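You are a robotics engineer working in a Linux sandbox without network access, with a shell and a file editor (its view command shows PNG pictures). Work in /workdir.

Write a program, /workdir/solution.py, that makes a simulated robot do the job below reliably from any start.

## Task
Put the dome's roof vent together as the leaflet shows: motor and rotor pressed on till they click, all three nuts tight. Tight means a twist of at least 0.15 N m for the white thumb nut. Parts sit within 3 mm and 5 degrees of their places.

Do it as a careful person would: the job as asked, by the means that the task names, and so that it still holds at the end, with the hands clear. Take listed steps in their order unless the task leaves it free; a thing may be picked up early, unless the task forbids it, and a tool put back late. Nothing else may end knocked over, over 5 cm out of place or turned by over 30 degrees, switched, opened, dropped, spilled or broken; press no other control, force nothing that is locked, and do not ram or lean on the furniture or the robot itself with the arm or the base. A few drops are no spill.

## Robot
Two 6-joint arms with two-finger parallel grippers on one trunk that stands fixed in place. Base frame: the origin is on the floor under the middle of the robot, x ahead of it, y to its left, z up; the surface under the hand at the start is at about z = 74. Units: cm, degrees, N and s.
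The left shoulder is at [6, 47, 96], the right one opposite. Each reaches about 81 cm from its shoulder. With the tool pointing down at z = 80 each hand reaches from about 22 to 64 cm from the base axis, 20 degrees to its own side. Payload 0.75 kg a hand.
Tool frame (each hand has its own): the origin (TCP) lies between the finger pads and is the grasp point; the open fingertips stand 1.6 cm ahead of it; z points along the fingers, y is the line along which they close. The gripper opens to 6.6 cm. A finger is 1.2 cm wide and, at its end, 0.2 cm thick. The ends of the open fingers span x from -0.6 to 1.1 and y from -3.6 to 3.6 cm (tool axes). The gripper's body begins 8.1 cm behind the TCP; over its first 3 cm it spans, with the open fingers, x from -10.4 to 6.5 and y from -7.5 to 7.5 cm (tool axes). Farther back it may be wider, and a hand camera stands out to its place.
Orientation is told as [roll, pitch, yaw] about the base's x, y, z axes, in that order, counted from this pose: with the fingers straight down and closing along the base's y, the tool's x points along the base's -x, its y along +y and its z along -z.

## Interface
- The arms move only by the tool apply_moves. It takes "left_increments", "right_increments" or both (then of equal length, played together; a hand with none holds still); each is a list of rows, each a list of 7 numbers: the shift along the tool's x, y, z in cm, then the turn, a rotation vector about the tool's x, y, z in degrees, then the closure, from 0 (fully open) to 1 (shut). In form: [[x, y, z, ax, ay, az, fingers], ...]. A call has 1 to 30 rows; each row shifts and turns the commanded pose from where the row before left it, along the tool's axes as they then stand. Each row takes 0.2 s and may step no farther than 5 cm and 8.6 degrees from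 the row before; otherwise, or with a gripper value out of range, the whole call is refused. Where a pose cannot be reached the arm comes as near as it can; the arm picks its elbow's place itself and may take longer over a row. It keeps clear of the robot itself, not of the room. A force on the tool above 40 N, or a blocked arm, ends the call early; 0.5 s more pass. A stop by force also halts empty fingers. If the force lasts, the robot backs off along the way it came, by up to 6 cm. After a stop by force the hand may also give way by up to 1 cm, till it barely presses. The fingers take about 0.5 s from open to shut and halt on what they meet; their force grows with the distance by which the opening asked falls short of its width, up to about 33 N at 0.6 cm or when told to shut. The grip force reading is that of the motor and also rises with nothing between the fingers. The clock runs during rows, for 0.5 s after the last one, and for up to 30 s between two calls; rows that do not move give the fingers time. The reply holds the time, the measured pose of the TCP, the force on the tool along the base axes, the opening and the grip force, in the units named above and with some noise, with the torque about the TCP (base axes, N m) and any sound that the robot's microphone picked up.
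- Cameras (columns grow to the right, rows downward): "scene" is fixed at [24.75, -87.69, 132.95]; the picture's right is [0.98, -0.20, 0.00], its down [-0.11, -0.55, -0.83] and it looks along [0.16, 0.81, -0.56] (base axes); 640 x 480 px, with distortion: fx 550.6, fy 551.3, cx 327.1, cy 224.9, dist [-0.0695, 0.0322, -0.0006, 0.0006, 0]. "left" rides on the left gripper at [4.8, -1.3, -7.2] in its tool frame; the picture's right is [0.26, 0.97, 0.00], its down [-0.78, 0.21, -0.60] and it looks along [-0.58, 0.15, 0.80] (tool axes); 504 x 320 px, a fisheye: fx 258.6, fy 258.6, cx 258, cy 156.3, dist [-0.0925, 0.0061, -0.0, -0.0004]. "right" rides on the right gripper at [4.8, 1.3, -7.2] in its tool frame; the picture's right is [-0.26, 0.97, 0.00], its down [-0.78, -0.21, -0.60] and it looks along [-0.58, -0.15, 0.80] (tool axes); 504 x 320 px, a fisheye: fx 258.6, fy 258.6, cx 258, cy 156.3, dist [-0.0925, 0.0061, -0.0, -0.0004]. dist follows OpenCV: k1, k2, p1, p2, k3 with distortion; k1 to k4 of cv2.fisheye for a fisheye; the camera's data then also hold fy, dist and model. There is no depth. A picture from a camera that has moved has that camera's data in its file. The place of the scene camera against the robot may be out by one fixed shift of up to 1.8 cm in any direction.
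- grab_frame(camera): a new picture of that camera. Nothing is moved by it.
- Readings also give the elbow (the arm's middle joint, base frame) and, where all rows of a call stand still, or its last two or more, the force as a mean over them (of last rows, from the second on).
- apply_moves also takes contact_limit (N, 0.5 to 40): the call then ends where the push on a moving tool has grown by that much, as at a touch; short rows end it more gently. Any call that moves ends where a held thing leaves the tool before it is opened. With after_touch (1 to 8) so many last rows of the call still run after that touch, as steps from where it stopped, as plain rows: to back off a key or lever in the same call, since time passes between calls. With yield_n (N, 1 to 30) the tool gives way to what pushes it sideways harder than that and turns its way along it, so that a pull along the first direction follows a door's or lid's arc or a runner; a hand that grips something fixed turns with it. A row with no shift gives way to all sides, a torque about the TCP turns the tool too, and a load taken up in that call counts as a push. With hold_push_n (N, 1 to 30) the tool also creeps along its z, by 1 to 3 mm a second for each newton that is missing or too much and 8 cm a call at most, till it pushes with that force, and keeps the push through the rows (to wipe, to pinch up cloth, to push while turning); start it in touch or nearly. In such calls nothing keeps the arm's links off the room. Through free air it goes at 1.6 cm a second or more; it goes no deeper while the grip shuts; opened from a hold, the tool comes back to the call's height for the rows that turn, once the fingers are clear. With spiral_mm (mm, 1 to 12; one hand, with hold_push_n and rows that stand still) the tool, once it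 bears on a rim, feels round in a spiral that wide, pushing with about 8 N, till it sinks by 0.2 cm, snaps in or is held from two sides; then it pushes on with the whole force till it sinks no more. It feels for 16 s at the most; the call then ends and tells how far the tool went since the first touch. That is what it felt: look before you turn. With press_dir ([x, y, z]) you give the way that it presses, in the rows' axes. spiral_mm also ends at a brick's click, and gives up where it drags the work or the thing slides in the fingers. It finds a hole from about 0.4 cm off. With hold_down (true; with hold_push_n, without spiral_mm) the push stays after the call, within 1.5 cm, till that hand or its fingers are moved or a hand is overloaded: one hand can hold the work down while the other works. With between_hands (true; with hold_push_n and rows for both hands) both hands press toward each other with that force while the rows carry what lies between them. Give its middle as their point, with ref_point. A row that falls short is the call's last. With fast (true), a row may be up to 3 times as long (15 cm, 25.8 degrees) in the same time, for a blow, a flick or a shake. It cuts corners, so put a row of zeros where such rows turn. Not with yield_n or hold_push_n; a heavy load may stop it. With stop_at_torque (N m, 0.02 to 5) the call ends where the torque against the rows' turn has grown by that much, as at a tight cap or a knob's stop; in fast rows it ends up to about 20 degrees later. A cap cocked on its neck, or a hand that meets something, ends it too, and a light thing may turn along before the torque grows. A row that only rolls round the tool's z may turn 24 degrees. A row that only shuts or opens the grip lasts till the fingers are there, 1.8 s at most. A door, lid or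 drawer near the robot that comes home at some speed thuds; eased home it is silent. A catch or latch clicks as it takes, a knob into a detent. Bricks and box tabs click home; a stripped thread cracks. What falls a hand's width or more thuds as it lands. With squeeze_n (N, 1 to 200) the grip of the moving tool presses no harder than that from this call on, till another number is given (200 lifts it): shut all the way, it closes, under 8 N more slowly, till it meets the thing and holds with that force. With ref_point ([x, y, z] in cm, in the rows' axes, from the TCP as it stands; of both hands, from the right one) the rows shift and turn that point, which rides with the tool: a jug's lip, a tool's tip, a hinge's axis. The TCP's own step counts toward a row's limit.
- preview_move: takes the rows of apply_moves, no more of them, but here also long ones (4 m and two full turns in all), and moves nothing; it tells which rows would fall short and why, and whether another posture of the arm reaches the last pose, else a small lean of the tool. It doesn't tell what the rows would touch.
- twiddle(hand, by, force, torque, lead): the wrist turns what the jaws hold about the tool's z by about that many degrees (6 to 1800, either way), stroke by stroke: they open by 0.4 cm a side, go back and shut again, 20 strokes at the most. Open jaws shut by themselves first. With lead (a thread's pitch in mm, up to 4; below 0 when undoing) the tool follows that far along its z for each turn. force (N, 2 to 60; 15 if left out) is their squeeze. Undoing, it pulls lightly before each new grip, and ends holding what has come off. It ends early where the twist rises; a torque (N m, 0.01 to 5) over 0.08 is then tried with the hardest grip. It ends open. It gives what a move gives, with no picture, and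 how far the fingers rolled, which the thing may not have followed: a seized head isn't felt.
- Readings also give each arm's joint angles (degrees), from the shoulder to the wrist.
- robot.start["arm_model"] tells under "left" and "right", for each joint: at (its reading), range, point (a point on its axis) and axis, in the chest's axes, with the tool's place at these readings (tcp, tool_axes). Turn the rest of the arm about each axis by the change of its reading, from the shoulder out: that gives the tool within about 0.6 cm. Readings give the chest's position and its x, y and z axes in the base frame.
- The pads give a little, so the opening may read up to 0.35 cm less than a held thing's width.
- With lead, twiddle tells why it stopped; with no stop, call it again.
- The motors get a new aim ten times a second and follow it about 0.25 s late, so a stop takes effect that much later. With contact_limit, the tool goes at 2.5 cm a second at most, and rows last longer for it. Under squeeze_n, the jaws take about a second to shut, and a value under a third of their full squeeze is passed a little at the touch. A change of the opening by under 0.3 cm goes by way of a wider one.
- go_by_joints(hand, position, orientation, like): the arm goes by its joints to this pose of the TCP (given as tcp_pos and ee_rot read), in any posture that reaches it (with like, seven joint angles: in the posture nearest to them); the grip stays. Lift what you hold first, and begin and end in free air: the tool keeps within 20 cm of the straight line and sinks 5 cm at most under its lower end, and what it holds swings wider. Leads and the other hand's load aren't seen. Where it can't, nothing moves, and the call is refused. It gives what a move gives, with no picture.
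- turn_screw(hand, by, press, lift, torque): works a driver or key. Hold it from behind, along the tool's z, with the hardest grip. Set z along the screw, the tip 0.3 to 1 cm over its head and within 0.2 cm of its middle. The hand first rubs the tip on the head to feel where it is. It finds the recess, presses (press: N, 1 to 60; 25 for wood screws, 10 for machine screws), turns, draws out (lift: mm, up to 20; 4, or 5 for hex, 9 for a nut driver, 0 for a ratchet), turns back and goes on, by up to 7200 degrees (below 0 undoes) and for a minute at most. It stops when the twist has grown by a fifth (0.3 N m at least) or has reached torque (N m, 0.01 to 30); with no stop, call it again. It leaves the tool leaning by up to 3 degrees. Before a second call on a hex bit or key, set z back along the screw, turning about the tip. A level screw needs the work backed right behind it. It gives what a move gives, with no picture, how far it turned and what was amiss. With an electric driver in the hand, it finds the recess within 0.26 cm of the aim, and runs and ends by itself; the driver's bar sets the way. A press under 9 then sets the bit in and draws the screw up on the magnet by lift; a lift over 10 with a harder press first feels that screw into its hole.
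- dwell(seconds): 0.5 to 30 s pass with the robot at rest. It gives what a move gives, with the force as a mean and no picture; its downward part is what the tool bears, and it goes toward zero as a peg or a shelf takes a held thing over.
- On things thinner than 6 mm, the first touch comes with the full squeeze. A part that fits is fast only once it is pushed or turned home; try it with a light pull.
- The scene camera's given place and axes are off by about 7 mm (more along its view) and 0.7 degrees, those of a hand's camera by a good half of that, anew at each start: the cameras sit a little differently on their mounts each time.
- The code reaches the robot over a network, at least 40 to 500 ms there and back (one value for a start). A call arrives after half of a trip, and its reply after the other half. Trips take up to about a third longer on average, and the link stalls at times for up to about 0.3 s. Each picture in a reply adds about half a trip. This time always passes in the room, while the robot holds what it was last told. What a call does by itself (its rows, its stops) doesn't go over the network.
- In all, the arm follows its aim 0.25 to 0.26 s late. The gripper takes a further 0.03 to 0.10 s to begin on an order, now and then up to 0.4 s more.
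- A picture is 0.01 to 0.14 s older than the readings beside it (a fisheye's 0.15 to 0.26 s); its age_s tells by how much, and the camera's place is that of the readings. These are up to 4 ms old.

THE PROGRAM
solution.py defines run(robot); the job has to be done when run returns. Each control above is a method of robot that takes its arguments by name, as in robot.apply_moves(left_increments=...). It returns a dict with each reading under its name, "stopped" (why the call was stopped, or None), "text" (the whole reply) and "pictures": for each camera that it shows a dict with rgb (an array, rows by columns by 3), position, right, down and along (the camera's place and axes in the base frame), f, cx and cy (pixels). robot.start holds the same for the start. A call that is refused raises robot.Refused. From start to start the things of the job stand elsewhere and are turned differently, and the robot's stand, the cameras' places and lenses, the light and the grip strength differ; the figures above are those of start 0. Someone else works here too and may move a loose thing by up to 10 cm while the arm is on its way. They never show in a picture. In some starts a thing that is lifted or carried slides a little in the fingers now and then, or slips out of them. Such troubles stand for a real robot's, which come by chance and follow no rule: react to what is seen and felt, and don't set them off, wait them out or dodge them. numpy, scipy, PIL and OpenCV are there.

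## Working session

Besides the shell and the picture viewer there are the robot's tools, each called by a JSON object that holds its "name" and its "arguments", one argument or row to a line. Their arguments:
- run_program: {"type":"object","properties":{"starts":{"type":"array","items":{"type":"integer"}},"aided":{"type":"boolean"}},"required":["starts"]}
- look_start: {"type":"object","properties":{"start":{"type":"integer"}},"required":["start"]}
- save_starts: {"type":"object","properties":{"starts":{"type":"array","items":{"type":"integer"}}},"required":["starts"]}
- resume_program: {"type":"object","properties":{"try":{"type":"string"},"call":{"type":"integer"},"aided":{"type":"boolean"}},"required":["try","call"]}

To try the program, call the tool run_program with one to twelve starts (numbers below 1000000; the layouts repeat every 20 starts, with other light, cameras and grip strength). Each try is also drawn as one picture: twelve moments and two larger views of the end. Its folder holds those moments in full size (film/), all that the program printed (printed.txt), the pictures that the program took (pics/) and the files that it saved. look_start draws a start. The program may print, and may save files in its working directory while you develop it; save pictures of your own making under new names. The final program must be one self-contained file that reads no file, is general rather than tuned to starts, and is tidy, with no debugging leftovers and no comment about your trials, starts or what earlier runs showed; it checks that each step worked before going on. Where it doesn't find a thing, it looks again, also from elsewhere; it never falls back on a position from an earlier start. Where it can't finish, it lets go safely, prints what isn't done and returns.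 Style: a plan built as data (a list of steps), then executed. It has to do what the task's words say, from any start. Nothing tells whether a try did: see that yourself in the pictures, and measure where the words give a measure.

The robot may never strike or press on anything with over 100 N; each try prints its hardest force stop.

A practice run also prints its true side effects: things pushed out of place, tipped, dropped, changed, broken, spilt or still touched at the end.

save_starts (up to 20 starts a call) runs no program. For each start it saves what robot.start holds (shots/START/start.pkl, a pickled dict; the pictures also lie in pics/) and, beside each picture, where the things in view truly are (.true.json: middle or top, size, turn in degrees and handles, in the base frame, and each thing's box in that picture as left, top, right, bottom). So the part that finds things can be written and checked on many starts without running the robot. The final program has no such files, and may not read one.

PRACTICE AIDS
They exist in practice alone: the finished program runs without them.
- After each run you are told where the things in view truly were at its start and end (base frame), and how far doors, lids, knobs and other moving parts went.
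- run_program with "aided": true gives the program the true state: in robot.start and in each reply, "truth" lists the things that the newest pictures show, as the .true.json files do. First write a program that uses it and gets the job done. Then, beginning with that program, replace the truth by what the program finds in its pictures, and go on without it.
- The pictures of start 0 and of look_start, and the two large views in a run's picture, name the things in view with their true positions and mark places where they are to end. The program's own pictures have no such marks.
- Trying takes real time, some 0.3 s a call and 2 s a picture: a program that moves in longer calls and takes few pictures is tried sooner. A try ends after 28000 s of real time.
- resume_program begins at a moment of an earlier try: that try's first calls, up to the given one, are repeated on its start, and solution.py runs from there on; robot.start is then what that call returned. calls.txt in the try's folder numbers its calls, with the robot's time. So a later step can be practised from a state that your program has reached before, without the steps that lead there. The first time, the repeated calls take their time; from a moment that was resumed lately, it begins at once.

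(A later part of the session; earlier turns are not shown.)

```bash
cd /workdir; ls; ls src dev runs; wc -l src/*.py dev/spy.py; cat runs/022_start0/out.txt; echo ------; cat runs/022_start2/out.txt
```

```text
dev
pics
runs
shots
solution.py
src
start0
tab.py
dev:
all.py
base0.py
build.py
common.py
data.py
dims.pkl
dims.py
g1.py
hplaces.pkl
mont.py
opt.py
show.py
spy.py
src_v1
t1.py
t10.py
t11.py
t12.py
t2.py
t3.py
t4.py
t5.py
t6.py
t7.py
t8.py
t9.py
x1.py
x10.py
x11.py
x12.py
x13.py
x14.py
x2.py
x3.py
x4.py
x5.py
x6.py
x7.py
x8.py
x9.py
xlib.py

runs:
002_start1
003_start0
004_start0
005_start0
006_start0
007_start0
008_start0
008_start1
009_start0
009_start1
010_start1
011_start1
011_start2
012_start1
013_start1
014_start1
015_start1
016_start0
016_start1
017_start0
018_start0
018_start1
019_start0
020_start0
021_start22
021_start25
021_start26
021_start28
021_start31
021_start34
022_start0
022_start2

src:
a_geometry.py
b_picture.py
c_fit.py
d_parts.py
e_hand.py
f_job.py
  101 src/a_geometry.py
   56 src/b_picture.py
  197 src/c_fit.py
  177 src/d_parts.py
  254 src/e_hand.py
  512 src/f_job.py
  120 dev/spy.py
 1417 total
[(True, array([ 4.57,  1.41, -7.65])), (True, array([ 4.63, -1.18, -7.16]))]
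CHECK 0 0 t 0 real 0 lag [-0.2 -1.7 -0.4 -0.3 -0.4 -0.3  0.2  0.2  0.6  0.3  0.3  0.3]
== find the housing and the parts
   5 overlook True 0.88/371  TRUE [48.2, -14.2, 77.8] y-90 t0 b[-0.  -0.1  2.5 -0.8]
   7 notice [[ 36.36 -30.92  74.1 ] y-19.2 t[-0. -0.], [29.98  3.67 73.96] y0.0 t[0. 0.], [28.86 -8.54 73.99] y-0.0 t[ 0. -0.]] r0.87 r0.95 r0.95 r0.94 r0.78 r0.59 r0.88 r0.90   
   9 notice [[50.7   5.7  74.04] y-1.0 t[-0.  0.], [ 51.65 -36.01  73.23] y0.0 t[ 0. -0.], [ 35.87 -30.93  74.04] y-19.3 t[-0. -0.], [ 29.27 -17.47  74.01] y0.0 t[-0. -0.], [28.38 -8.6  73.95] y0.0 t[-0.  0.], [29.49  3.7  73.85] y0.0 t[-0.  0.], [34.6  -5.   74.08] y0.0 t[-0.  0.]] r0.90 r0.83 r0.82 r0.91 r0.91 r0.90 r0.68 r0.67 r0.56 r0.84 r0.95 r0.66 r0.89   
CHECK 1 9 t 15.6 real 21 lag [-0.3 -1.3 -0.5 -0.1 -0.4 -0.5  0.1  0.6  0.5  0.5  0.3  0.1]
== press the motor into its cup till it clicks
> 9 15.6 take right motor [ 29.27 -17.47  74.01] y0.0 t[-0. -0.]
   11 notice [[ 29.64 -17.42  74.13] y-0.0 t[-0. -0.]] r0.86 r0.85 r0.51 r0.56 r0.55 r0.53   
   17 take  r0.86 r0.85 r0.51 r0.56 r0.55 r0.53 0.88/105 0.90/105 0.91/77 G [0.26 0.01 2.85] [ 0.  -0.1] TRUE [29.8, -17.8, 75.8] y-105 t0 | [48.2, -14.2, 77.8] y-90 t0 
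   ! 18 27.4 apply_moves {'stopped': 'stopped in row 8 (right hand): the held thing left the tool; the commanded pose is now the measured one'}
press the motor into its cup till it clicks: the motor left the fingers
> 18 27.4 recover
> 18 27.4 let_go right 5
   23 overlook True 0.87/308  TRUE [48.2, -14.2, 77.8] y-90 t0 b[-0.  -0.1  2.6 -0.9]
   25 notice [[ 36.38 -30.81  74.06] y-19.3 t[-0.  0.], [30.04  3.86 73.93] y-0.0 t[-0.  0.], [28.93 -8.35 73.8 ] y0.0 t[-0. -0.]] r0.90 r0.93 r0.94 r0.93 r0.71 r0.55 r0.52 r0.93 r0.94   
   27 notice [[50.64  5.82 74.03] y-1.2 t[-0. -0.], [ 51.41 -35.67  73.3 ] y-0.0 t[-0. -0.], [ 35.83 -30.85  73.87] y-19.2 t[-0. -0.], [28.31 -8.48 73.88] y-0.0 t[ 0. -0.], [34.57 -4.9  73.98] y0.0 t[-0. -0.], [29.43  3.79 73.95] y0.0 t[0. 0.]] r0.93 r0.87 r0.85 r0.91 r0.92 r0.91 r0.65 r0.66 r0.54 r0.56 r0.87 r0.93 r0.67 r0.82   
   29 notice [[ 52.45 -35.37  73.57] y-0.0 t[-0. -0.], [ 36.88 -31.02  74.15] y-19.1 t[-0.  0.], [ 29.61 -16.61  74.16] y0.0 t[ 0. -0.], [29.44 -8.52 73.92] y-0.0 t[ 0. -0.]] r0.86 r0.85 r0.92 r0.92 r0.85 r0.54 r0.56 r0.55 r0.92   
> 29 45.0 take right motor [ 29.61 -16.61  74.16] y0.0 t[ 0. -0.]
   31 notice [[ 28.9  -16.4   74.14] y-0.0 t[-0. -0.]] r0.81 r0.81 r0.52 r0.66 r0.67   
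   37 take  r0.81 r0.81 r0.52 r0.66 r0.67 0.89/105 0.89/105 0.91/77 G [0.4  0.03 2.8 ] [-0.3 -0.6] TRUE [29.1, -16.9, 75.7] y-111 t0 | [48.2, -14.2, 77.8] y-90 t0 
> 38 58.6 insert [0. 0. 0.] 28.74 0.25
   39 gauge [-0.26 -0.27  8.81] y-22.6 t[0.8 0.8] 0.91/78 0.82/225 G [0.4  0.02 2.8 ] [-0.3 -0.5] TRUE [48.0, -14.5, 84.5] y-135 t1 | [48.2, -14.2, 77.8] y-90 t0 
   42 gauge [-0.25 -0.06  2.7 ] y-23.0 t[0.7 0.3] 0.90/77 0.77/200 G [0.42 0.04 2.73] [-0.1 -0.7] TRUE [48.0, -14.3, 78.3] y-135 t1 | [48.2, -14.2, 77.8] y-90 t0 
   49 gauge [-0.11 -0.18  2.06] y-23.1 t[0.3 0.1] 0.89/77 0.78/189 G [0.41 0.05 2.73] [-0.1 -0.8] TRUE [48.1, -14.4, 77.7] y-135 t0 | [48.2, -14.2, 77.8] y-90 t0 
   54 gauge [-0.   -0.03  2.03] y-22.9 t[-0.  -0.3] 0.85/77 0.76/188 G [0.41 0.04 2.74] [-0.1 -0.7] TRUE [48.2, -14.3, 77.7] y-135 t0 | [48.2, -14.2, 77.8] y-90 t0 
   56 gauge [-0.05 -0.03  1.13] y-22.9 t[-0.3 -0.4] 0.84/77 0.76/182 G [0.39 0.04 2.76] [ 0.2 -0.7] TRUE [48.1, -14.3, 76.8] y-135 t0 | [48.2, -14.2, 77.8] y-90 t0 
   ! 58 78.1 apply_moves {'heard': 'snap'}
> 58 78.1 let_go right 4
   62 sits [-0.05 -0.01  0.89] y1.2 t[-0.2  0.1] r0.86 0.77/255  TRUE [48.2, -14.2, 76.5] y-135 t0 | [48.2, -14.2, 77.8] y-90 t0 
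CHECK 2 62 t 82.2 real 109 lag [-0.4 -0.9 -1.3 -0.3  0.1 -0.  -0.   0.9 -0.2  0.1  0.8  0.2]
== press the rotor onto the shaft till it clicks
> 62 82.2 take right rotor [ 36.88 -31.02  74.15] y-19.1 t[-0.  0.]
   64 notice [[ 36.63 -30.69  74.05] y-19.1 t[-0. -0.]] r0.81 r0.81   
   73 take  r0.81 r0.81 0.86/108 0.82/98 0.86/76 G [0.32 0.   2.78] [-0.3  0. ] TRUE [36.7, -31.1, 75.0] y-90 t0 | [48.2, -14.2, 77.8] y-90 t0 
> 74 98.3 insert [0. 0. 0.] 28.76 0.60
   75 gauge RAISED 0.83/76 0.42/321 G [0.31 0.   2.8 ] [-0.5 -0. ] TRUE [47.9, -14.5, 84.1] y-91 t0 | [48.2, -14.2, 77.8] y-90 t0 
press the rotor onto the shaft till it clicks: the housing was not seen where it had stood
> 75 98.3 recover
> 76 100.4 put_down right
> 84 111.7 let_go right 5
   89 overlook True 0.78/444  TRUE [48.2, -14.2, 77.8] y-90 t0 b[ 0.  -0.1  2.6 -0.8]
> 89 118.7 take right rotor [ 34.97 -22.05  74.01] y-7.8 t[ 0. -0.]
   91 notice [[ 35.02 -21.99  74.06] y-8.0 t[-0.  0.]] r0.86 r0.86   
   98 take  r0.86 r0.86 0.83/106 0.82/99 0.89/77 G [ 0.43 -0.01  2.71] [0.1 0.4] TRUE [35.2, -22.6, 75.1] y-79 t1 | [48.2, -14.2, 77.8] y-90 t0 
> 99 131.8 insert [0. 0. 0.] 28.69 0.60
   100 gauge RAISED 0.88/77 0.39/331 G [ 0.43 -0.    2.73] [0.  0.4] TRUE [47.8, -14.7, 83.9] y-91 t1 | [48.2, -14.2, 77.8] y-90 t0 
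press the rotor onto the shaft till it clicks: the housing was not seen where it had stood
> 100 131.8 recover
> 101 133.8 put_down right
> 108 143.8 let_go right 5
   113 overlook True 0.80/432  TRUE [48.2, -14.2, 77.8] y-90 t0 b[ 0.  -0.1  2.6 -0.9]
> 113 149.9 take right rotor [ 39.29 -25.61  74.  ] y-16.3 t[-0. -0.]
   115 notice [[ 39.31 -25.65  74.07] y-16.4 t[ 0. -0.]] r0.87 r0.87   
   121 take  r0.87 r0.87 0.86/106 0.83/99 0.89/77 G [0.34 0.01 2.69] [ 0.2 -0.2] TRUE [39.3, -26.2, 75.0] y-87 t0 | [48.2, -14.2, 77.8] y-90 t0 
> 122 162.2 insert [0. 0. 0.] 28.68 0.60
   123 gauge [-0.31 -0.37  9.1 ] y-19.6 t[0.9 1.1] 0.86/77 0.46/325 G [0.34 0.01 2.72] [-0.1 -0.1] TRUE [47.9, -14.5, 84.1] y-92 t1 | [48.2, -14.2, 77.8] y-90 t0 
   125 gauge [ 0.04 -0.09  5.53] y-19.4 t[-0.1  0. ] 0.86/77 0.48/309 G [0.34 0.01 2.71] [ 0.  -0.1] TRUE [48.2, -14.2, 80.5] y-92 t0 | [48.2, -14.2, 77.8] y-90 t0 
   132 gauge [ 0.03 -0.16  4.61] y-19.4 t[-0.1  0.3] 0.84/77 0.57/304 G [0.34 0.01 2.7 ] [ 0.3 -0.2] TRUE [48.2, -14.3, 79.6] y-92 t0 | [48.2, -14.2, 77.8] y-90 t0 
   134 gauge [-0.04 -0.04  4.64] y-19.5 t[ 0.1 -0. ] 0.84/77 0.58/306 G [0.34 0.01 2.7 ] [ 0.3 -0.2] TRUE [48.1, -14.1, 79.6] y-92 t0 | [48.2, -14.2, 77.8] y-90 t0 
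   136 gauge [0.01 0.   3.42] y-19.5 t[-0.2 -0.1] 0.86/77 0.56/280 G [0.34 0.01 2.7 ] [ 0.2 -0.1] TRUE [48.2, -14.1, 78.4] y-92 t0 | [48.2, -14.2, 77.8] y-90 t0 
> 137 175.9 let_go right 4
   ! 138 176.9 apply_moves {'heard': 'snap'}
   141 sits [-0.02 -0.01  3.3 ] y-19.6 t[-0.1  0.1] r0.87 0.59/350  TRUE [48.1, -14.1, 78.3] y-92 t0 | [48.1, -14.2, 77.8] y-90 t0 
CHECK 3 141 t 179.8 real 241 lag [-0.3 -1.2 -1.3 -0.2 -0.1 -0.1  0.1  0.8 -0.   0.1  0.7  0.2]
== set the screen on its ledge
> 141 179.8 take right screen [ 52.45 -35.37  73.57] y-0.0 t[-0. -0.]
   143 notice [] r0.53 r0.73   
   143 take RAISED r0.53 r0.73  TRUE [51.8, -35.2, 75.4] y-86 t0 | [48.1, -14.2, 77.8] y-90 t0 
set the screen on its ledge: the screen was no longer where it had been seen
> 143 183.8 recover
> 143 183.8 let_go right 5
   148 overlook True 0.86/283  TRUE [48.1, -14.2, 77.8] y-90 t0 b[ 0.  -0.1  2.6 -0.9]
   150 notice [[ 52.29 -35.44  72.98] y-0.0 t[-0. -0.], [30.01  3.82 73.95] y0.0 t[-0. -0.], [28.89 -8.43 73.93] y0.0 t[0. 0.]] r0.89 r0.75 r0.83 r0.92 r0.52 r0.53   
> 150 194.6 take right screen [ 52.29 -35.44  72.98] y-0.0 t[-0. -0.]
   152 notice [] r0.75 r0.51   
   152 take RAISED r0.75 r0.51  TRUE [51.8, -35.2, 75.4] y-86 t0 | [48.1, -14.2, 77.8] y-90 t0 
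set the screen on its ledge: the screen was no longer where it had been seen
> 152 199.2 recover
> 152 199.2 let_go right 5
   157 overlook True 0.86/280  TRUE [48.1, -14.2, 77.8] y-90 t0 b[ 0.  -0.1  2.6 -0.9]
   159 notice [[ 52.22 -35.46  73.08] y0.0 t[-0. -0.], [30.02  3.84 73.94] y0.0 t[-0. -0.], [28.92 -8.42 73.88] y-0.0 t[0. 0.]] r0.58 r0.91 r0.82 r0.88 r0.91 r0.52   
> 159 210.3 take right screen [ 52.22 -35.46  73.08] y0.0 t[-0. -0.]
   161 notice [] r0.57 r0.81 r0.71   
   161 take RAISED r0.57 r0.81 r0.71  TRUE [51.8, -35.2, 75.4] y-86 t0 | [48.1, -14.2, 77.8] y-90 t0 
set the screen on its ledge: the screen was no longer where it had been seen
Not done: set the screen on its ledge; set the hood on the studs; screw the first nut tight; screw the second nut tight; screw the third nut tight; take the hands clear
CHECK 8 161 t 215.0 real 283 lag [-0.3 -1.1 -1.1 -0.6 -0.1  0.1  0.1  1.1 -0.  -0.1  0.7  0.4]
== take the hands clear
> 161 215.0 recover
> 161 215.0 let_go right 5
------
[(True, array([ 4.73,  1.34, -6.89])), (True, array([ 5.67, -1.18, -7.8 ]))]
CHECK 0 0 t 0 real 0 lag [-0.2 -1.7 -0.4 -0.3 -0.4 -0.3  0.2  0.2  0.6  0.3  0.3  0.3]
== find the housing and the parts
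   5 overlook True 0.82/379  TRUE [47.8, -12.7, 77.8] y-93 t0 b[ 0.1 -0.1 -2.6 -1.8]
   7 notice [[ 53.82 -34.61  73.  ] y-0.0 t[-0.  0.], [ 39.32 -37.41  74.28] y-7.4 t[-0. -0.], [32.86  2.14 73.99] y0.0 t[0. 0.], [33.71 -6.76 73.95] y0.0 t[-0.  0.]] r0.89 r0.92 r0.92 r0.91 r0.85 r0.56 r0.52 r0.89 r0.91   
   9 notice [[52.58  3.77 74.04] y-3.8 t[-0. -0.], [ 52.79 -34.91  73.3 ] y0.0 t[ 0. -0.], [ 38.51 -37.18  74.28] y-7.0 t[ 0. -0.], [ 28.71 -20.63  74.38] y0.0 t[ 0. -0.], [37.68  8.2  74.13] y0.0 t[-0.  0.], [32.86 -6.76 74.11] y0.0 t[-0. -0.], [32.04  2.15 74.07] y0.0 t[-0. -0.]] r0.87 r0.86 r0.82 r0.87 r0.86 r0.86 r0.71 r0.58 r0.85 r0.84 r0.91   
CHECK 1 9 t 13.4 real 20 lag [-0.2 -1.4 -0.5 -0.2 -0.3 -0.3  0.2  0.5  0.5  0.4  0.4  0.3]
== press the motor into its cup till it clicks
> 9 13.4 take right motor [ 28.71 -20.63  74.38] y0.0 t[ 0. -0.]
   11 notice [[ 29.39 -20.75  74.15] y0.0 t[-0.  0.]] r0.76 r0.53 r0.74 r0.52   
   19 take  r0.76 r0.53 r0.74 r0.52 0.83/105 0.85/105 0.92/75 G [ 0.27 -0.01  2.76] [-0.   0.4] TRUE [28.5, -20.2, 75.8] y-93 t0 | [47.8, -12.7, 77.8] y-93 t0 
> 20 26.6 insert [0. 0. 0.] 22.76 0.25
   21 gauge [-0.23 -0.32  8.93] y-18.8 t[0.8 0.5] 0.87/75 0.83/237 G [ 0.27 -0.01  2.76] [-0.   0.5] TRUE [47.6, -13.0, 84.6] y-119 t1 | [47.8, -12.7, 77.8] y-93 t0 
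   23 gauge [-0.16  0.11  2.98] y-19.5 t[-0.1  0.1] 0.75/75 0.75/224 G [0.29 0.01 2.68] [0.2 0.3] TRUE [47.7, -12.6, 78.5] y-120 t0 | [47.8, -12.7, 77.8] y-93 t0 
   30 gauge [-0.03 -0.06  2.12] y-19.5 t[0.2 0.5] 0.83/75 0.77/207 G [0.29 0.02 2.66] [0.2 0.1] TRUE [47.9, -12.8, 77.8] y-120 t1 | [47.8, -12.7, 77.8] y-93 t0 
   32 gauge [-0.09 -0.02  0.95] y-19.6 t[0.3 0.6] 0.79/75 0.78/191 G [0.28 0.01 2.68] [0.3 0.3] TRUE [47.8, -12.7, 76.6] y-120 t1 | [47.8, -12.7, 77.8] y-93 t0 
   ! 34 37.6 apply_moves {'heard': 'snap'}
> 34 37.6 let_go right 4
   38 sits [-0.44  0.13  0.76] y7.2 t[-0.3  0.3] 0.75/256  TRUE [47.8, -12.7, 76.5] y-120 t0 | [47.8, -12.7, 77.8] y-94 t0 
press the motor into its cup till it clicks: the motor was not seen in its seat
> 38 40.9 recover
> 38 40.9 let_go right 5
   43 overlook True 0.80/375  TRUE [47.8, -12.7, 77.8] y-94 t0 b[ 0.  -0.2 -2.6 -2. ]
   45 notice [[ 53.92 -34.44  73.03] y0.0 t[ 0. -0.], [ 39.42 -37.29  74.22] y-7.5 t[ 0. -0.], [32.97  2.37 74.03] y-0.0 t[0. 0.], [33.8  -6.61 73.99] y0.0 t[-0. -0.]] r0.86 r0.92 r0.92 r0.91 r0.52 r0.87 r0.90   
   47 notice [[52.6   3.94 74.19] y-3.4 t[ 0. -0.], [ 52.8  -34.69  73.3 ] y-0.0 t[-0. -0.], [ 38.51 -36.91  74.32] y-7.2 t[-0.  0.], [37.84  8.48 74.02] y-0.0 t[-0.  0.], [32.93 -6.62 74.05] y0.0 t[-0.  0.], [32.17  2.39 73.93] y-0.0 t[-0. -0.]] r0.88 r0.84 r0.80 r0.87 r0.87 r0.86 r0.58 r0.52 r0.87 r0.84 r0.92 r0.59   
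   49 notice [[ 54.31 -34.29  73.48] y0.0 t[ 0. -0.], [ 40.   -37.54  74.42] y-7.4 t[-0. -0.], [34.48 -6.84 74.11] y-0.0 t[0. 0.], [33.68  2.29 73.99] y0.0 t[-0. -0.]] r0.83 r0.81 r0.83 r0.92 r0.92 r0.92 r0.51 r0.52 r0.92 r0.58 r0.95   
   51 notice [[ 53.73 -33.78  73.53] y0.0 t[ 0. -0.], [ 39.98 -36.89  74.28] y-7.5 t[0. 0.], [33.42  2.79 74.  ] y0.0 t[-0.  0.], [39.07  8.88 74.  ] y-0.0 t[ 0. -0.], [34.24 -6.18 74.  ] y0.0 t[ 0. -0.]] r0.77 r0.74 r0.93 r0.93 r0.93 r0.51 r0.90 r0.91 r0.90 r0.53   
   53 notice [[52.93  4.54 74.01] y-3.7 t[0. 0.], [ 52.83 -34.15  73.2 ] y-0.0 t[ 0. -0.], [ 38.87 -36.51  74.21] y-7.1 t[0. 0.], [37.99  9.02 74.03] y0.0 t[ 0. -0.], [32.33  2.89 74.1 ] y-0.0 t[0. 0.]] r0.89 r0.76 r0.73 r0.89 r0.89 r0.59 r0.59 r0.55 r0.88 r0.87 r0.52   
   55 notice [[53.    3.87 74.2 ] y-3.5 t[ 0. -0.], [ 53.52 -34.89  73.28] y-0.0 t[0. 0.], [ 38.96 -37.2   74.15] y-7.1 t[ 0. -0.], [52.84 -0.41 73.96] y0.0 t[-0. -0.], [33.26 -6.69 74.15] y0.0 t[-0.  0.], [38.31  8.61 73.97] y-0.0 t[0. 0.]] r0.87 r0.85 r0.86 r0.86 r0.86 r0.54 r0.57 r0.51 r0.56 r0.93 r0.92 r0.58 r0.55 r0.52   
> 55 65.4 take left motor [52.84 -0.41 73.96] y0.0 t[-0. -0.]
   58 notice [] r0.69 r0.53 r0.69 r0.58 r0.65   
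   58 take RAISED r0.69 r0.53 r0.69 r0.58 r0.65  TRUE [47.8, -12.7, 76.5] y-120 t0 | [47.8, -12.7, 77.8] y-94 t0 
press the motor into its cup till it clicks: the motor was no longer where it had been seen
> 58 73.1 recover
> 58 73.1 let_go left 5
   64 overlook True 0.82/387  TRUE [47.8, -12.7, 77.8] y-94 t0 b[ 0.  -0.1 -2.5 -2. ]
   66 notice [[ 53.8  -34.51  73.  ] y-0.0 t[-0.  0.], [ 39.39 -37.34  74.1 ] y-7.6 t[-0. -0.], [32.96  2.31 73.98] y-0.0 t[-0.  0.], [33.74 -6.68 74.07] y-0.0 t[-0.  0.]] r0.88 r0.91 r0.91 r0.91 r0.52 r0.60 r0.90 r0.91   
   68 notice [[52.59  3.88 74.09] y-3.7 t[0. 0.], [ 52.74 -34.75  73.27] y0.0 t[-0. -0.], [ 38.56 -37.17  74.09] y-7.2 t[0. 0.], [37.72  8.33 74.11] y0.0 t[0. 0.], [32.9  -6.66 74.  ] y0.0 t[-0.  0.], [32.05  2.26 74.15] y0.0 t[0. 0.]] r0.87 r0.84 r0.80 r0.87 r0.86 r0.86 r0.55 r0.50 r0.51 r0.86 r0.84 r0.93 r0.60   
   70 notice [[ 54.32 -34.3   73.42] y0.0 t[-0.  0.], [ 40.07 -37.55  74.25] y-7.3 t[0. 0.], [34.46 -6.88 74.11] y0.0 t[-0. -0.], [33.71  2.38 73.91] y0.0 t[-0.  0.]] r0.85 r0.84 r0.85 r0.94 r0.93 r0.55 r0.94 r0.95   
   72 notice [[ 53.68 -33.75  73.48] y0.0 t[-0. -0.], [ 39.94 -36.86  74.19] y-7.4 t[-0.  0.], [34.19 -6.21 73.99] y0.0 t[-0.  0.], [33.35  2.81 73.94] y-0.0 t[-0. -0.], [39.01  8.88 73.96] y0.0 t[ 0. -0.]] r0.81 r0.79 r0.93 r0.93 r0.93 r0.51 r0.92 r0.91 r0.90   
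   74 notice [[52.88  4.49 73.96] y-3.4 t[0. 0.], [ 52.83 -34.22  73.09] y0.0 t[0. 0.], [ 38.86 -36.53  74.17] y-7.2 t[0. 0.], [32.3   2.88 73.96] y0.0 t[ 0. -0.], [37.97  8.96 73.99] y0.0 t[-0. -0.]] r0.89 r0.74 r0.69 r0.89 r0.89 r0.58 r0.61 r0.91 r0.89 r0.52   
   76 notice [[53.01  3.86 74.11] y-3.7 t[-0. -0.], [ 53.43 -34.89  73.3 ] y0.0 t[-0.  0.], [ 38.91 -37.26  74.12] y-7.0 t[-0. -0.], [33.21 -6.76 74.15] y0.0 t[-0.  0.], [38.26  8.52 73.95] y0.0 t[-0. -0.]] r0.88 r0.86 r0.87 r0.86 r0.87 r0.54 r0.53 r0.51 r0.93 r0.91 r0.53 r0.56 r0.55   
   78 notice [[52.32  4.08 74.04] y-3.5 t[ 0. -0.], [37.43  8.55 74.07] y0.0 t[-0.  0.], [32.59 -6.45 73.99] y0.0 t[0. 0.], [31.76  2.47 74.04] y-0.0 t[ 0. -0.]] r0.91 r0.65 r0.63 r0.91 r0.84 r0.93   
   80 notice [[ 53.45 -34.12  73.47] y0.0 t[-0. -0.]] r0.89 r0.75 r0.74 r0.92 r0.91 r0.53 r0.55 r0.53 r0.51 r0.51 r0.58 r0.51   
   83 notice [[51.56  6.58 74.43] y0.4 t[-0. -0.], [32.55 -5.33 73.89] y-0.0 t[-0.  0.], [31.09  3.43 74.  ] y0.0 t[-0.  0.], [36.32  9.88 74.15] y-0.0 t[-0. -0.]] r0.92 r0.93 r0.53 r0.87 r0.82 r0.89 r0.53   
   85 notice [[51.32  6.52 73.92] y0.4 t[-0.  0.], [36.14  9.85 73.95] y0.0 t[ 0. -0.], [32.47 -5.09 73.65] y0.0 t[0. 0.]] r0.94 r0.84 r0.87 r0.88 r0.54 r0.97 r0.93 r0.59   
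press the motor into its cup till it clicks: no motor was found
Not done: press the motor into its cup till it clicks; press the rotor onto the shaft till it clicks; set the screen on its ledge; set the hood on the studs; screw the first nut tight; screw the second nut tight; screw the third nut tight; take the hands clear
CHECK 8 85 t 118.9 real 160 lag [-0.1 -1.7 -0.2 -0.2 -0.2 -0.2  0.2  0.5  0.6  0.3  0.5  0.3]
== take the hands clear
> 85 118.9 recover
```

```bash
cd /workdir; cat src/f_job.py
```

```text
# ---------------------------------------------------------------- the job

VIEWS = {  # where each hand looks over the bench from: x, y, height above it, yaw
    "right": [(29, -22, 26, 15), (28, -6, 23, 30), (28, -36, 22, 15), (40, -30, 24, 15), (40, -10, 22, 30),
              (26, -14, 16, 40), (32, -1, 18, 60), (36, -22, 16, -10)],
    "left": [(28, 8, 24, -15), (40, 12, 20, -20)],
}
RESTS = {"right": (30, -36, 24, 20), "left": (27, 28, 23, -45)}
THREAD_PITCH, THREAD_TURNS, STROKE = 0.1, 6, 330
TIGHT = 0.34  # N m as read: twice what is asked, and the wrist's own friction


def station(x, y, height, yaw):
    return pose([x, y, TABLE + height], hand_axes(yaw))


def pinch(part, place, yaw, tilt):
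    """The tool's pose for gripping a part that stands at place."""
    lean = swing(UP, place[:3, 2]) if lean_of(place) > 5 else np.eye(3)
    fingertips = pose(turn([0, 0, yaw]) @ part.hold, hand_axes(yaw, tilt))
    return pose(place[:3, 3], lean) @ fingertips @ pose([-PAD_MIDDLE, 0, -FINGER_TIP])


class Job:
    """What is known of the bench, and the moves that put the vent together on it.

    `vent` is the shape of what has been built and `site` its pose; `loose` lists the parts that
    lie about, each with its pose, and `spots` all places where one has been seen lying.
    """

    def __init__(self, robot):
        self.right, self.left = Hand(robot, "right"), Hand(robot, "left")
        self.vent, self.site, self.site_from_left = HOUSING.shape, None, None
        self.wanted, self.loose, self.spots = [HOOD, SCREEN, ROTOR, MOTOR, NUT], [], []
        self.turned = {}

    # getting about

    def crowding(self, points, margin, but=None):
        """How deep points lie under the tops of the things that stand within margin of them."""
        depth = 0.0
        for part, place in self.loose + [(HOUSING, self.site)] * (self.site is not None):
            near = norm(points[:, :2] - place[:2, 3]) < part.radius + margin
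            if near.any() and (but is None or apart(place, but) > part.radius):
                depth = max(depth, place[2, 3] + part.height + margin - points[near, 2].min())
        return depth

    def travel(self, hand, target):
        """Takes a hand to a pose, over whatever stands on the way."""
        path, bulk = [hand.tool] + between(hand.tool, target, 2.8, 7), hand.bulk(max(hand.width, hand.opening))
        lacks = [max(self.crowding(points, 2.0), TABLE + 4.5 - points[:, 2].min()) for points in (apply(tool, bulk) for tool in path)]
        order = np.arange(len(path))
        lifts = np.max(lacks - 2.0 * np.abs(order - order[:, None]), 1)
        hand.move(*[shifted(tool, lift * UP) for tool, lift in zip(path, lifts)], target)

    def rest(self, hand):
        if apart(hand.tool, station(*RESTS[hand.side])) > 3:
            self.travel(hand, station(*RESTS[hand.side]))

    def make_room_for(self, hand):
        self.rest(self.left if hand is self.right else self.right)

    # looking for things

    def views(self, hands):
        """Pictures of the bench from one place after another."""
        for hand in hands:
            self.make_room_for(hand)
            if not hand.load:
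                hand.opening = FULL_WIDTH
            for view in VIEWS[hand.side]:
                self.travel(hand, station(*view))
                yield hand.look()

    def notice(self, picture, parts, near=()):
        """Notes where a picture shows loose parts; gives their poses."""
        places = []
        for part in parts:
            for fit in sightings(picture, part, near=near):
                if self.site is None or apart(fit.place, self.site) > HOUSING.radius:
                    self.forget(part, fit.place)
                    self.loose.append((part, upright(fit.place)))
                    places.append(upright(fit.place))
        self.spots += [place for place in places if all(apart(place, spot) > 2 for spot in self.spots)]
        return places

    def forget(self, part, place):
        self.loose = [(kind, where) for kind, where in self.loose
                      if kind is not part or (part is NUT and apart(where, place) > 2.5)]

    def find_vent(self):
        """Finds the housing, with what is on it, and looks at it from close above."""
        if self.site is not None and self.overlook():
            return
        topped = HOOD not in self.wanted
        for picture in self.views([self.right]):
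            spots = [spot - HOOD.seat * UP for spot in hints(picture, HOOD, HOOD.seat, 2)] if topped else []
            for fit in sightings(picture, HOUSING, self.vent, spots):
                self.site = self.as_before(upright(fit.place))
                if self.overlook():
                    return
        raise Trouble("the housing was not found")

    def as_before(self, site):
        """A pose of the housing, turned by thirds so that each stud keeps its number."""
        change = 0 if self.site is None else bearing(site[:3, 0]) - bearing(self.site[:3, 0])
        return site @ pose(rotation=turn([0, 0, wrap(change, 120) - change]))

    def overlook(self):
        """Measures the vent from above and levels the right hand on it; tells whether it was there."""
        hand = self.right
        self.make_room_for(hand)
        yaw = hand.facing(self.site)
        above = (pose(self.site[:3, 3] + 16 * UP - back * heading(yaw), hand_axes(yaw)) for back in range(4, 30))
        self.travel(hand, next(filter(hand.reaches, above)))
        sight = Sight(hand.look(), self.vent)
        fit = track(sight, self.site, [2, 2, 1, 3, 3, 4], 40)
        if fit.score > HOUSING.least:
            self.site = hand.level(Fit([sight], fit.place, [2, 2, 1, 3, 3, 4]).place)
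        return fit.score > HOUSING.least

    def seek(self, part):
        """Where a part of this kind lies."""
        def known():
            return [place for kind, place in self.loose if kind is part]
        if not known():
            for picture in self.views([self.right, self.left]):
                self.notice(picture, self.wanted)
                if known():
                    break
            else:
                raise Trouble(f"no {part.name} was found")
        return min(known(), key=lambda place: norm(place[:3, 3] - self.right.arm.shoulder))

    def survey(self):
        self.find_vent()
        for picture in self.views([self.right]):
            self.notice(picture, self.wanted)
            if len(self.loose) >= len(self.wanted) + len(STUDS) - 1:
                break

    # picking up and putting down

    def approach(self, hand, part, place):
        """The cost, yaw and tilt of a hand's best way to grip a part."""
        bulk, ways = hand.bulk(part.opening), [(np.inf, 0, 0)]
        for aside in range(-75, 76, 15):
            yaw = hand.facing(place) + aside
            for tilt in range(0, 50, 2):
                tool = pinch(part, place, yaw, tilt)
                if hand.reaches(tool):
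                    crowding = sum(min(self.crowding(apply(tool, bulk), margin, place), 1) for margin in (-0.8, 0, 0.6))
                    ways.append((tilt + 0.05 * abs(aside) + 10 * crowding, yaw, tilt))
                    break
        return min(ways)

    def fetch(self, part):
        """Gets a part into the right hand; one that lies too far off is first put nearer."""
        while not self.right.load:
            place = self.seek(part)
            _, yaw, tilt = self.approach(self.right, part, place)
            if tilt <= part.most_tilt and self.right.reaches(pinch(part, place, yaw, tilt)):
                self.take(self.right, part, place)
            else:
                hand = min(self.right, self.left, key=lambda hand: self.approach(hand, part, place))
                self.take(hand, part, place)
                self.put_down(hand)

    def take(self, hand, part, place):
        cost, yaw, tilt = self.approach(hand, part, place)
        self.forget(part, place)
        if cost == np.inf:
            raise Trouble(f"the {part.name} lies out of reach")
        self.make_room_for(hand)
        hand.opening = part.opening
        self.travel(hand, shifted(pinch(part, place, yaw, tilt), 6 * UP))
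        seen = [where for where in self.notice(hand.look(), [part], [place[:3, 3]]) if apart(where, place) < 2.5]
        if not seen:
            raise Trouble(f"the {part.name} was no longer where it had been seen")
        place = seen[0]
        self.forget(part, place)
        while tilt < 50 and not hand.reaches(pinch(part, place, yaw, tilt)):
            tilt += 1
        for lift, within in ((2.2, 0.2), (0, 0.1), (0, 0.1)):
            hand.settle(shifted(pinch(part, place, yaw, tilt), lift * UP), within, 1.5 * within)
            fit = track(Sight(hand.look(), part.shape), place, part.spread(0.6, 2), 16)
            if fit.score < 0.8 * part.least or apart(fit.place, place) > 1:
                raise Trouble(f"the {part.name} was lost from sight as the hand came down")
            place = fit.place
            miss = gap(pinch(part, place, yaw, tilt), hand.tool)
            if norm(miss[:2]) < 0.2 and abs(miss[2]) < 0.25:
                break
        hand.grip(0)
        if abs(hand.width - part.width) > min(0.35, 0.6 * part.width):
            raise Trouble(f"the fingers did not close on the {part.name}")
        hand.load, hand.grasp = part, inverse(hand.tool) @ place
        self.check_load(hand, hand.look())

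    def check_load(self, hand, picture):
        """Measures how the part sits in the fingers now; gives its pose."""
        part, sight = hand.load, Sight(picture, hand.load.shape)
        fit = Fit([sight], hand.tool @ hand.grasp, part.spread(0.15, 1), (4, 3, 2, 2))
        slid = track(sight, hand.tool @ hand.grasp, part.spread(0.6, 6), 24, (10, 7, 5, 3, 2, 2))
        if slid.score > fit.score + 0.08:
            fit = slid
        if fit.score < 0.4:
            raise Trouble(f"the {part.name} was not seen to sit well in the fingers")
        hand.grasp = inverse(hand.tool) @ fit.place
        return fit.place

    def holding_at(self, hand, position, yaw):
        """The tool's pose, turned to yaw, in which its load stands upright at a position."""
        axes = hand.grasp[:3, :3].T
        return pose(position, turn([0, 0, yaw + 90 - bearing(axes[:, 1])])) @ inverse(hand.grasp)

    def put_down(self, hand):
        """Stands the held part on a free spot that the right hand reaches well."""
        part, bulk = hand.load, hand.bulk(hand.load.opening)

        def cost(place):
            tool = self.holding_at(hand, place[:3, 3], hand.facing(place))
            again = shifted(pinch(part, place, self.right.facing(place), part.most_tilt), 2 * heading(self.right.facing(place)))
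            crowding = sum(min(self.crowding(apply(tool, bulk), margin), 1) for margin in (-0.8, 0, 1, 2))
            return 1000 * (not hand.reaches(tool)) + 100 * (not self.right.reaches(again)) + 50 * crowding + apart(place, hand.tool)
        spots = [spot[:2, 3] for spot in self.spots]
        place = min((pose([*(one + share * (other - one)), TABLE]) for one in spots for other in spots for share in (0.25, 0.5)), key=cost)
        tool = self.holding_at(hand, place[:3, 3], hand.facing(place))
        self.travel(hand, shifted(tool, 2 * UP))
        hand.settle(shifted(tool, 1.0 * UP), 0.3, 0.3)
        self.touch_down(hand, 2.5)
        place = upright(hand.tool @ hand.grasp)
        self.let_go(hand, 5)
        self.loose.append((part, place))

    def touch_down(self, hand, farthest):
        """Lowers a hand until something bears it."""
        start = hand.tool[2, 3]
        for lowered in np.arange(0.3, farthest + 0.5, 0.3):
            hand.bear(0.3 * STIFFNESS)
            if lowered - (start - hand.tool[2, 3]) > 0.45:
                return

    def let_go(self, hand, lift):
        """Opens the fingers a little where they are, and draws them off."""
        hand.move(hand.tool, free=False)
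        hand.grip(min(hand.width + 1.4, FULL_WIDTH))
        hand.move(shifted(hand.tool, 2 * UP), shifted(hand.tool, lift * UP), step=1.5)

    # fitting

    def gauge(self):
        """Looks at the held part and the vent together; gives the part's pose in the vent's frame."""
        hand = self.right
        picture = hand.look()
        held = self.check_load(hand, picture)
        if hand.load is HOOD:
            self.site = held @ inverse(self.side_view(inverse(self.site) @ held))
        else:
            fit = track(Sight(picture, self.vent, covers=[(hand.load.shape, held)]), upright(self.site), [1, 1, 0.5, 1, 1, 3], 24)
            if fit.score < 0.42:
                raise Trouble("the housing was not seen where it had stood")
            self.site = hand.level(fit.place)
        return inverse(self.site) @ hand.tool @ hand.grasp

    def stand_by(self):
        """Brings the left camera to where it sees under the hood, which hides the studs from the right one."""
        hand, yaw = self.left, self.left.facing(self.site)
        beside = (pose(self.site[:3, 3] + 10 * UP - back * heading(yaw - 10), hand_axes(yaw - 15, 25)) for back in range(15, 40))
        hand.opening = FULL_WIDTH
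        self.travel(hand, next(filter(hand.reaches, beside)))
        self.site_from_left = upright(self.site)

    def side_view(self, guess):
        """The hood's pose in the vent's frame as the left camera sees it."""
        picture, spread, reaches = self.left.look(), [1.5, 1.5, 1.5, 4, 4, 4], (10, 7, 5, 3, 2, 2)
        hood = track(Sight(picture, HOOD.shape), self.site_from_left @ guess, spread, 40, reaches)
        below = Sight(picture, WITH_SCREEN, covers=[(HOOD.shape, hood.place)])
        vent = max((track(below, start, spread, 24) for start in (self.site_from_left, hood.place @ inverse(guess))), key=lambda fit: fit.score)
        if hood.score < HOOD.least or vent.score < 0.5:
            raise Trouble("the hood and the housing were not both seen from the side")
        self.site_from_left = self.left.level(vent.place)
        return inverse(vent.place) @ hood.place

    def over(self, spot, z, yaw):
        """The right tool's pose that has its load at height z over a spot of the vent, the hand turned to about yaw."""
        hand = self.right
        tool = self.holding_at(hand, apply(self.site, spot + z * UP), yaw)
        if hand.load is HOOD:
            thirds = round(bearing((inverse(self.site) @ tool @ hand.grasp)[:3, 0]) / 120)
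            return self.site @ pose(z * UP, turn([0, 0, 120 * thirds])) @ inverse(hand.grasp)
        if hand.load is NUT:
            return pose(apply(self.site, spot + z * UP), hand_axes(yaw)) @ pose(-hand.grasp[:3, 3])
        return tool

    def insert(self, spot, yaw, depth):
        """Lowers the held part till it is in by depth; where it lands on an edge, lifts it and aims anew."""
        hand, part = self.right, self.right.load
        self.gauge()
        hand.settle(self.over(spot, part.entry + 1.2, yaw), 0.2, 0.3)
        for attempt in range(8):
            aim = spot + 0.05 * np.sqrt(max(attempt - 1, 0)) * heading(137 * attempt)
            for _ in range(4):
                miss = self.gauge()[:3, 3] - aim - (part.entry + 0.4) * UP
                if norm(miss[:2]) < 0.1 and abs(miss[2]) < 0.25:
                    break
                hand.settle(self.over(aim, part.entry + 0.4, yaw), 0.05)
            target = self.over(aim, part.entry - depth - 0.25, yaw)
            hand.trim(target, gap(target, hand.tool)[2], free=False)
            sits = self.gauge()
            if sits[2, 3] < part.entry - 0.5 * depth and norm(sits[:2, 3] - spot[:2]) < 0.25:
                return sits
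            hand.move(self.over(spot, part.entry + 1.0, yaw), step=1)
        raise Trouble(f"the {part.name} did not go in")

    def sits(self, part):
        """The pose, in the vent's frame, of a part that has been let go of on it; None if it is not seen."""
        if part is HOOD:
            return self.side_view(pose(HOOD.seat * UP))
        picture = self.right.look()
        fit = recognise(Sight(picture, part.shape, covers=[(self.vent, self.site)]), apply(self.site, part.seat * UP), part.period)
        vent = track(Sight(picture, self.vent, covers=[(part.shape, fit.place)]), self.site, [1, 1, 0.5, 1, 1, 3], 16)
        if fit.score < 0.4 or vent.score < 0.42:
            return None
        self.site = self.right.level(vent.place)
        return inverse(vent.place) @ fit.place

    def press_home(self, top, yaw):
        """Presses on the middle of the vent with the fingertips, harder and harder, till it clicks."""
        hand = self.right

        def fingertips(z):
            return pose(apply(self.site, z * UP), hand_axes(yaw)) @ pose([-PAD_MIDDLE, 0, -FINGER_TIP])
        hand.opening = 1.1
        hand.settle(fingertips(top + 1.6), 0.15, 0.3)
        hand.settle(fingertips(top + 0.6), 0.08)
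        hand.trim(fingertips(top), gap(fingertips(top), hand.tool)[2], free=False)
        self.bear_till_click()
        hand.move(hand.tool, shifted(hand.tool, 4 * UP), step=1.5)
        hand.grip(4.5)

    def bear_till_click(self):
        for _ in range(6):
            if self.right.clicks <= 0:
                self.right.bear(5)

    def mount(self, part, top, built):
        """Puts a part on the middle of the vent; one with a top to press on is pressed till it clicks."""
        hand = self.right
        self.fetch(part)
        yaw = hand.facing(self.site) + wrap(bearing(self.site[:3, 0]) + 30 - hand.facing(self.site), 120)
        if part is HOOD:
            yaw = hand.facing(self.site) + 25
        self.travel(hand, self.over(np.zeros(3), STUD_TOP + 2, yaw))
        if part is HOOD:
            self.stand_by()
        hand.clicks = 0
        sits = self.insert(np.zeros(3), yaw, 0.25 if part is MOTOR else 0.6)
        if part is MOTOR:
            self.bear_till_click()
        else:
            hand.bear(STIFFNESS * max(sits[2, 3] - part.seat, 0))
        self.let_go(hand, 4)
        sits = self.sits(part)
        if top and sits is not None and hand.clicks <= 0:
            self.press_home(sits[2, 3] + top, yaw)
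            sits = self.sits(part)
        if sits is None or norm(sits[:3, 3] - part.seat * UP) > 0.35 or lean_of(sits) > 4:
            raise Trouble(f"the {part.name} was not seen in its seat")
        if top and hand.clicks <= 0:
            raise Trouble(f"the {part.name} did not click")
        self.vent = built
        self.wanted.remove(part)

    # nuts

    def stroke_start(self, stud):
        """The hand's yaw over a stud from which the wrist can roll farthest clockwise."""
        return self.right.facing(self.site @ pose(STUDS[stud])) + STROKE / 2

    def nut_height(self, stud):
        return NUT.seat + THREAD_PITCH * max(THREAD_TURNS - self.turned[stud] / 360, 0)

    def start_nut(self, stud):
        """Sets a nut on a stud and gives it its first turn."""
        hand = self.right
        self.fetch(NUT)
        self.travel(hand, self.over(STUDS[stud], STUD_TOP + 2, self.stroke_start(stud) - STROKE / 2))
        self.gauge()
        hand.roll(-STROKE / 2 - hand.joints[5])
        self.insert(STUDS[stud], self.stroke_start(stud), 0.28)
        hand.roll(STROKE / 2 - hand.joints[5], 15)
        sits = self.gauge()
        if norm(sits[:2, 3] - STUDS[stud][:2]) > 0.25 or sits[2, 3] > STUD_TOP - 0.15:
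            raise Trouble("the nut did not catch the thread")
        self.turned[stud] = STROKE

    def regrip_nut(self, stud):
        """Lets go of the nut, rolls the wrist back and grips it again."""
        hand = self.right
        hand.move(hand.tool, free=False)
        hand.grip(4.2)
        hand.roll(-STROKE / 2 - hand.joints[5])
        for _ in range(3):
            picture, on_stud = hand.look(), pose(STUDS[stud] + self.nut_height(stud) * UP)
            vent = track(Sight(picture, self.vent, covers=[(NUT.shape, self.site @ on_stud)]), self.site, [1, 1, 0.5, 1, 1, 5], 16)
            nut = Fit([Sight(picture, NUT.shape)], vent.place @ on_stud, NUT.spread(0.1, 0.5))
            if vent.score < 0.42 or nut.score < 0.35:
                raise Trouble("the nut was not seen on its stud")
            self.site = hand.level(vent.place)
            target = pinch(NUT, upright(self.site @ on_stud), self.stroke_start(stud), 0)
            far = norm(gap(target, hand.tool)[:3]) > 0.7
            hand.settle(target, 0.15)
            if not far:
                break
        hand.grip(0)
        if abs(hand.width - NUT.width) > 0.3:
            raise Trouble("the fingers did not close on the nut")
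        hand.load, hand.grasp = NUT, inverse(hand.tool) @ self.site @ on_stud
        hand.grasp[1, 3] = 0

    def run_down(self, stud):
        """Spins a nut down its thread until it is nearly home."""
        hand = self.right
        while self.turned[stud] + STROKE < 360 * THREAD_TURNS - 90:
            self.regrip_nut(stud)
            before = hand.joints[5]
            hand.roll(STROKE / 2 - before)
            self.turned[stud] += hand.joints[5] - before

    def tighten(self, stud):
        """Turns a nut slowly till it is tight, bearing down so that the housing does not turn with it."""
        hand = self.right
        for _ in range(4):
            self.regrip_nut(stud)
            before = hand.joints[5]
            hand.bear(19)
            hand.roll(max(360 * THREAD_TURNS - 70 - self.turned[stud], 1), 10, stop_at_torque=0.2)
            while hand.joints[5] < STROKE / 2 - 15:
                hand.roll(STROKE / 2 - 10 - hand.joints[5], 3, stop_at_torque=0.15)
                hand.move(hand.tool, free=False)
                hand.bear(19)
                for _ in range(8):
                    hand.roll(1.0)
                    if hand.twist > TIGHT and hand.call("dwell", seconds=0.5) and hand.twist > TIGHT - 0.04:
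                        self.let_go(hand, 5)
                        hand.roll(-hand.joints[5])
                        return
            self.turned[stud] += hand.joints[5] - before
        raise Trouble("the nut did not come tight")

    def fasten(self, stud):
        self.start_nut(stud)
        self.run_down(stud)
        self.tighten(stud)

    # when things go wrong

    def recover(self):
        """Leaves both hands empty and above everything."""
        for hand in (self.left, self.right):
            if hand.load:
                hand.move(shifted(hand.tool, 3 * UP), step=1)
            elif hand.tool[2, 3] < TABLE + 12:
                self.let_go(hand, 5)
            if abs(hand.joints[5]) > 90:
                hand.roll(-hand.joints[5])
            if hand.load:
                self.make_room_for(hand)
                self.put_down(hand)

    def withdraw(self):
        self.recover()
        self.rest(self.left)
        self.rest(self.right)


PLAN = [
    ("find the housing and the parts", Job.survey, ()),
    ("press the motor into its cup till it clicks", Job.mount, (MOTOR, MOTOR_TOP, WITH_MOTOR)),
    ("press the rotor onto the shaft till it clicks", Job.mount, (ROTOR, HUB_TOP, WITH_ROTOR)),
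    ("set the screen on its ledge", Job.mount, (SCREEN, None, WITH_SCREEN)),
    ("set the hood on the studs", Job.mount, (HOOD, None, WITH_HOOD)),
    ("screw the first nut tight", Job.fasten, (2,)),
    ("screw the second nut tight", Job.fasten, (1,)),
    ("screw the third nut tight", Job.fasten, (0,)),
    ("take the hands clear", Job.withdraw, ()),
]
ATTEMPTS = 6


def carry_out(job, name, action, arguments):
    """Tries a step until it has worked; tells whether it did."""
    for attempt in range(ATTEMPTS):
        try:
            if attempt:
                job.recover()
                job.find_vent()
            action(job, *arguments)
            return True
        except Trouble as trouble:
            print(f"{name}: {trouble}")
    return False


def run(robot):
    job = Job(robot)
    for index, step in enumerate(PLAN):
        if not carry_out(job, *step):
            print("Not done: " + "; ".join(name for name, _, _ in PLAN[index:]))
            carry_out(job, *PLAN[-1])
            return
    print("The vent is put together.")
```

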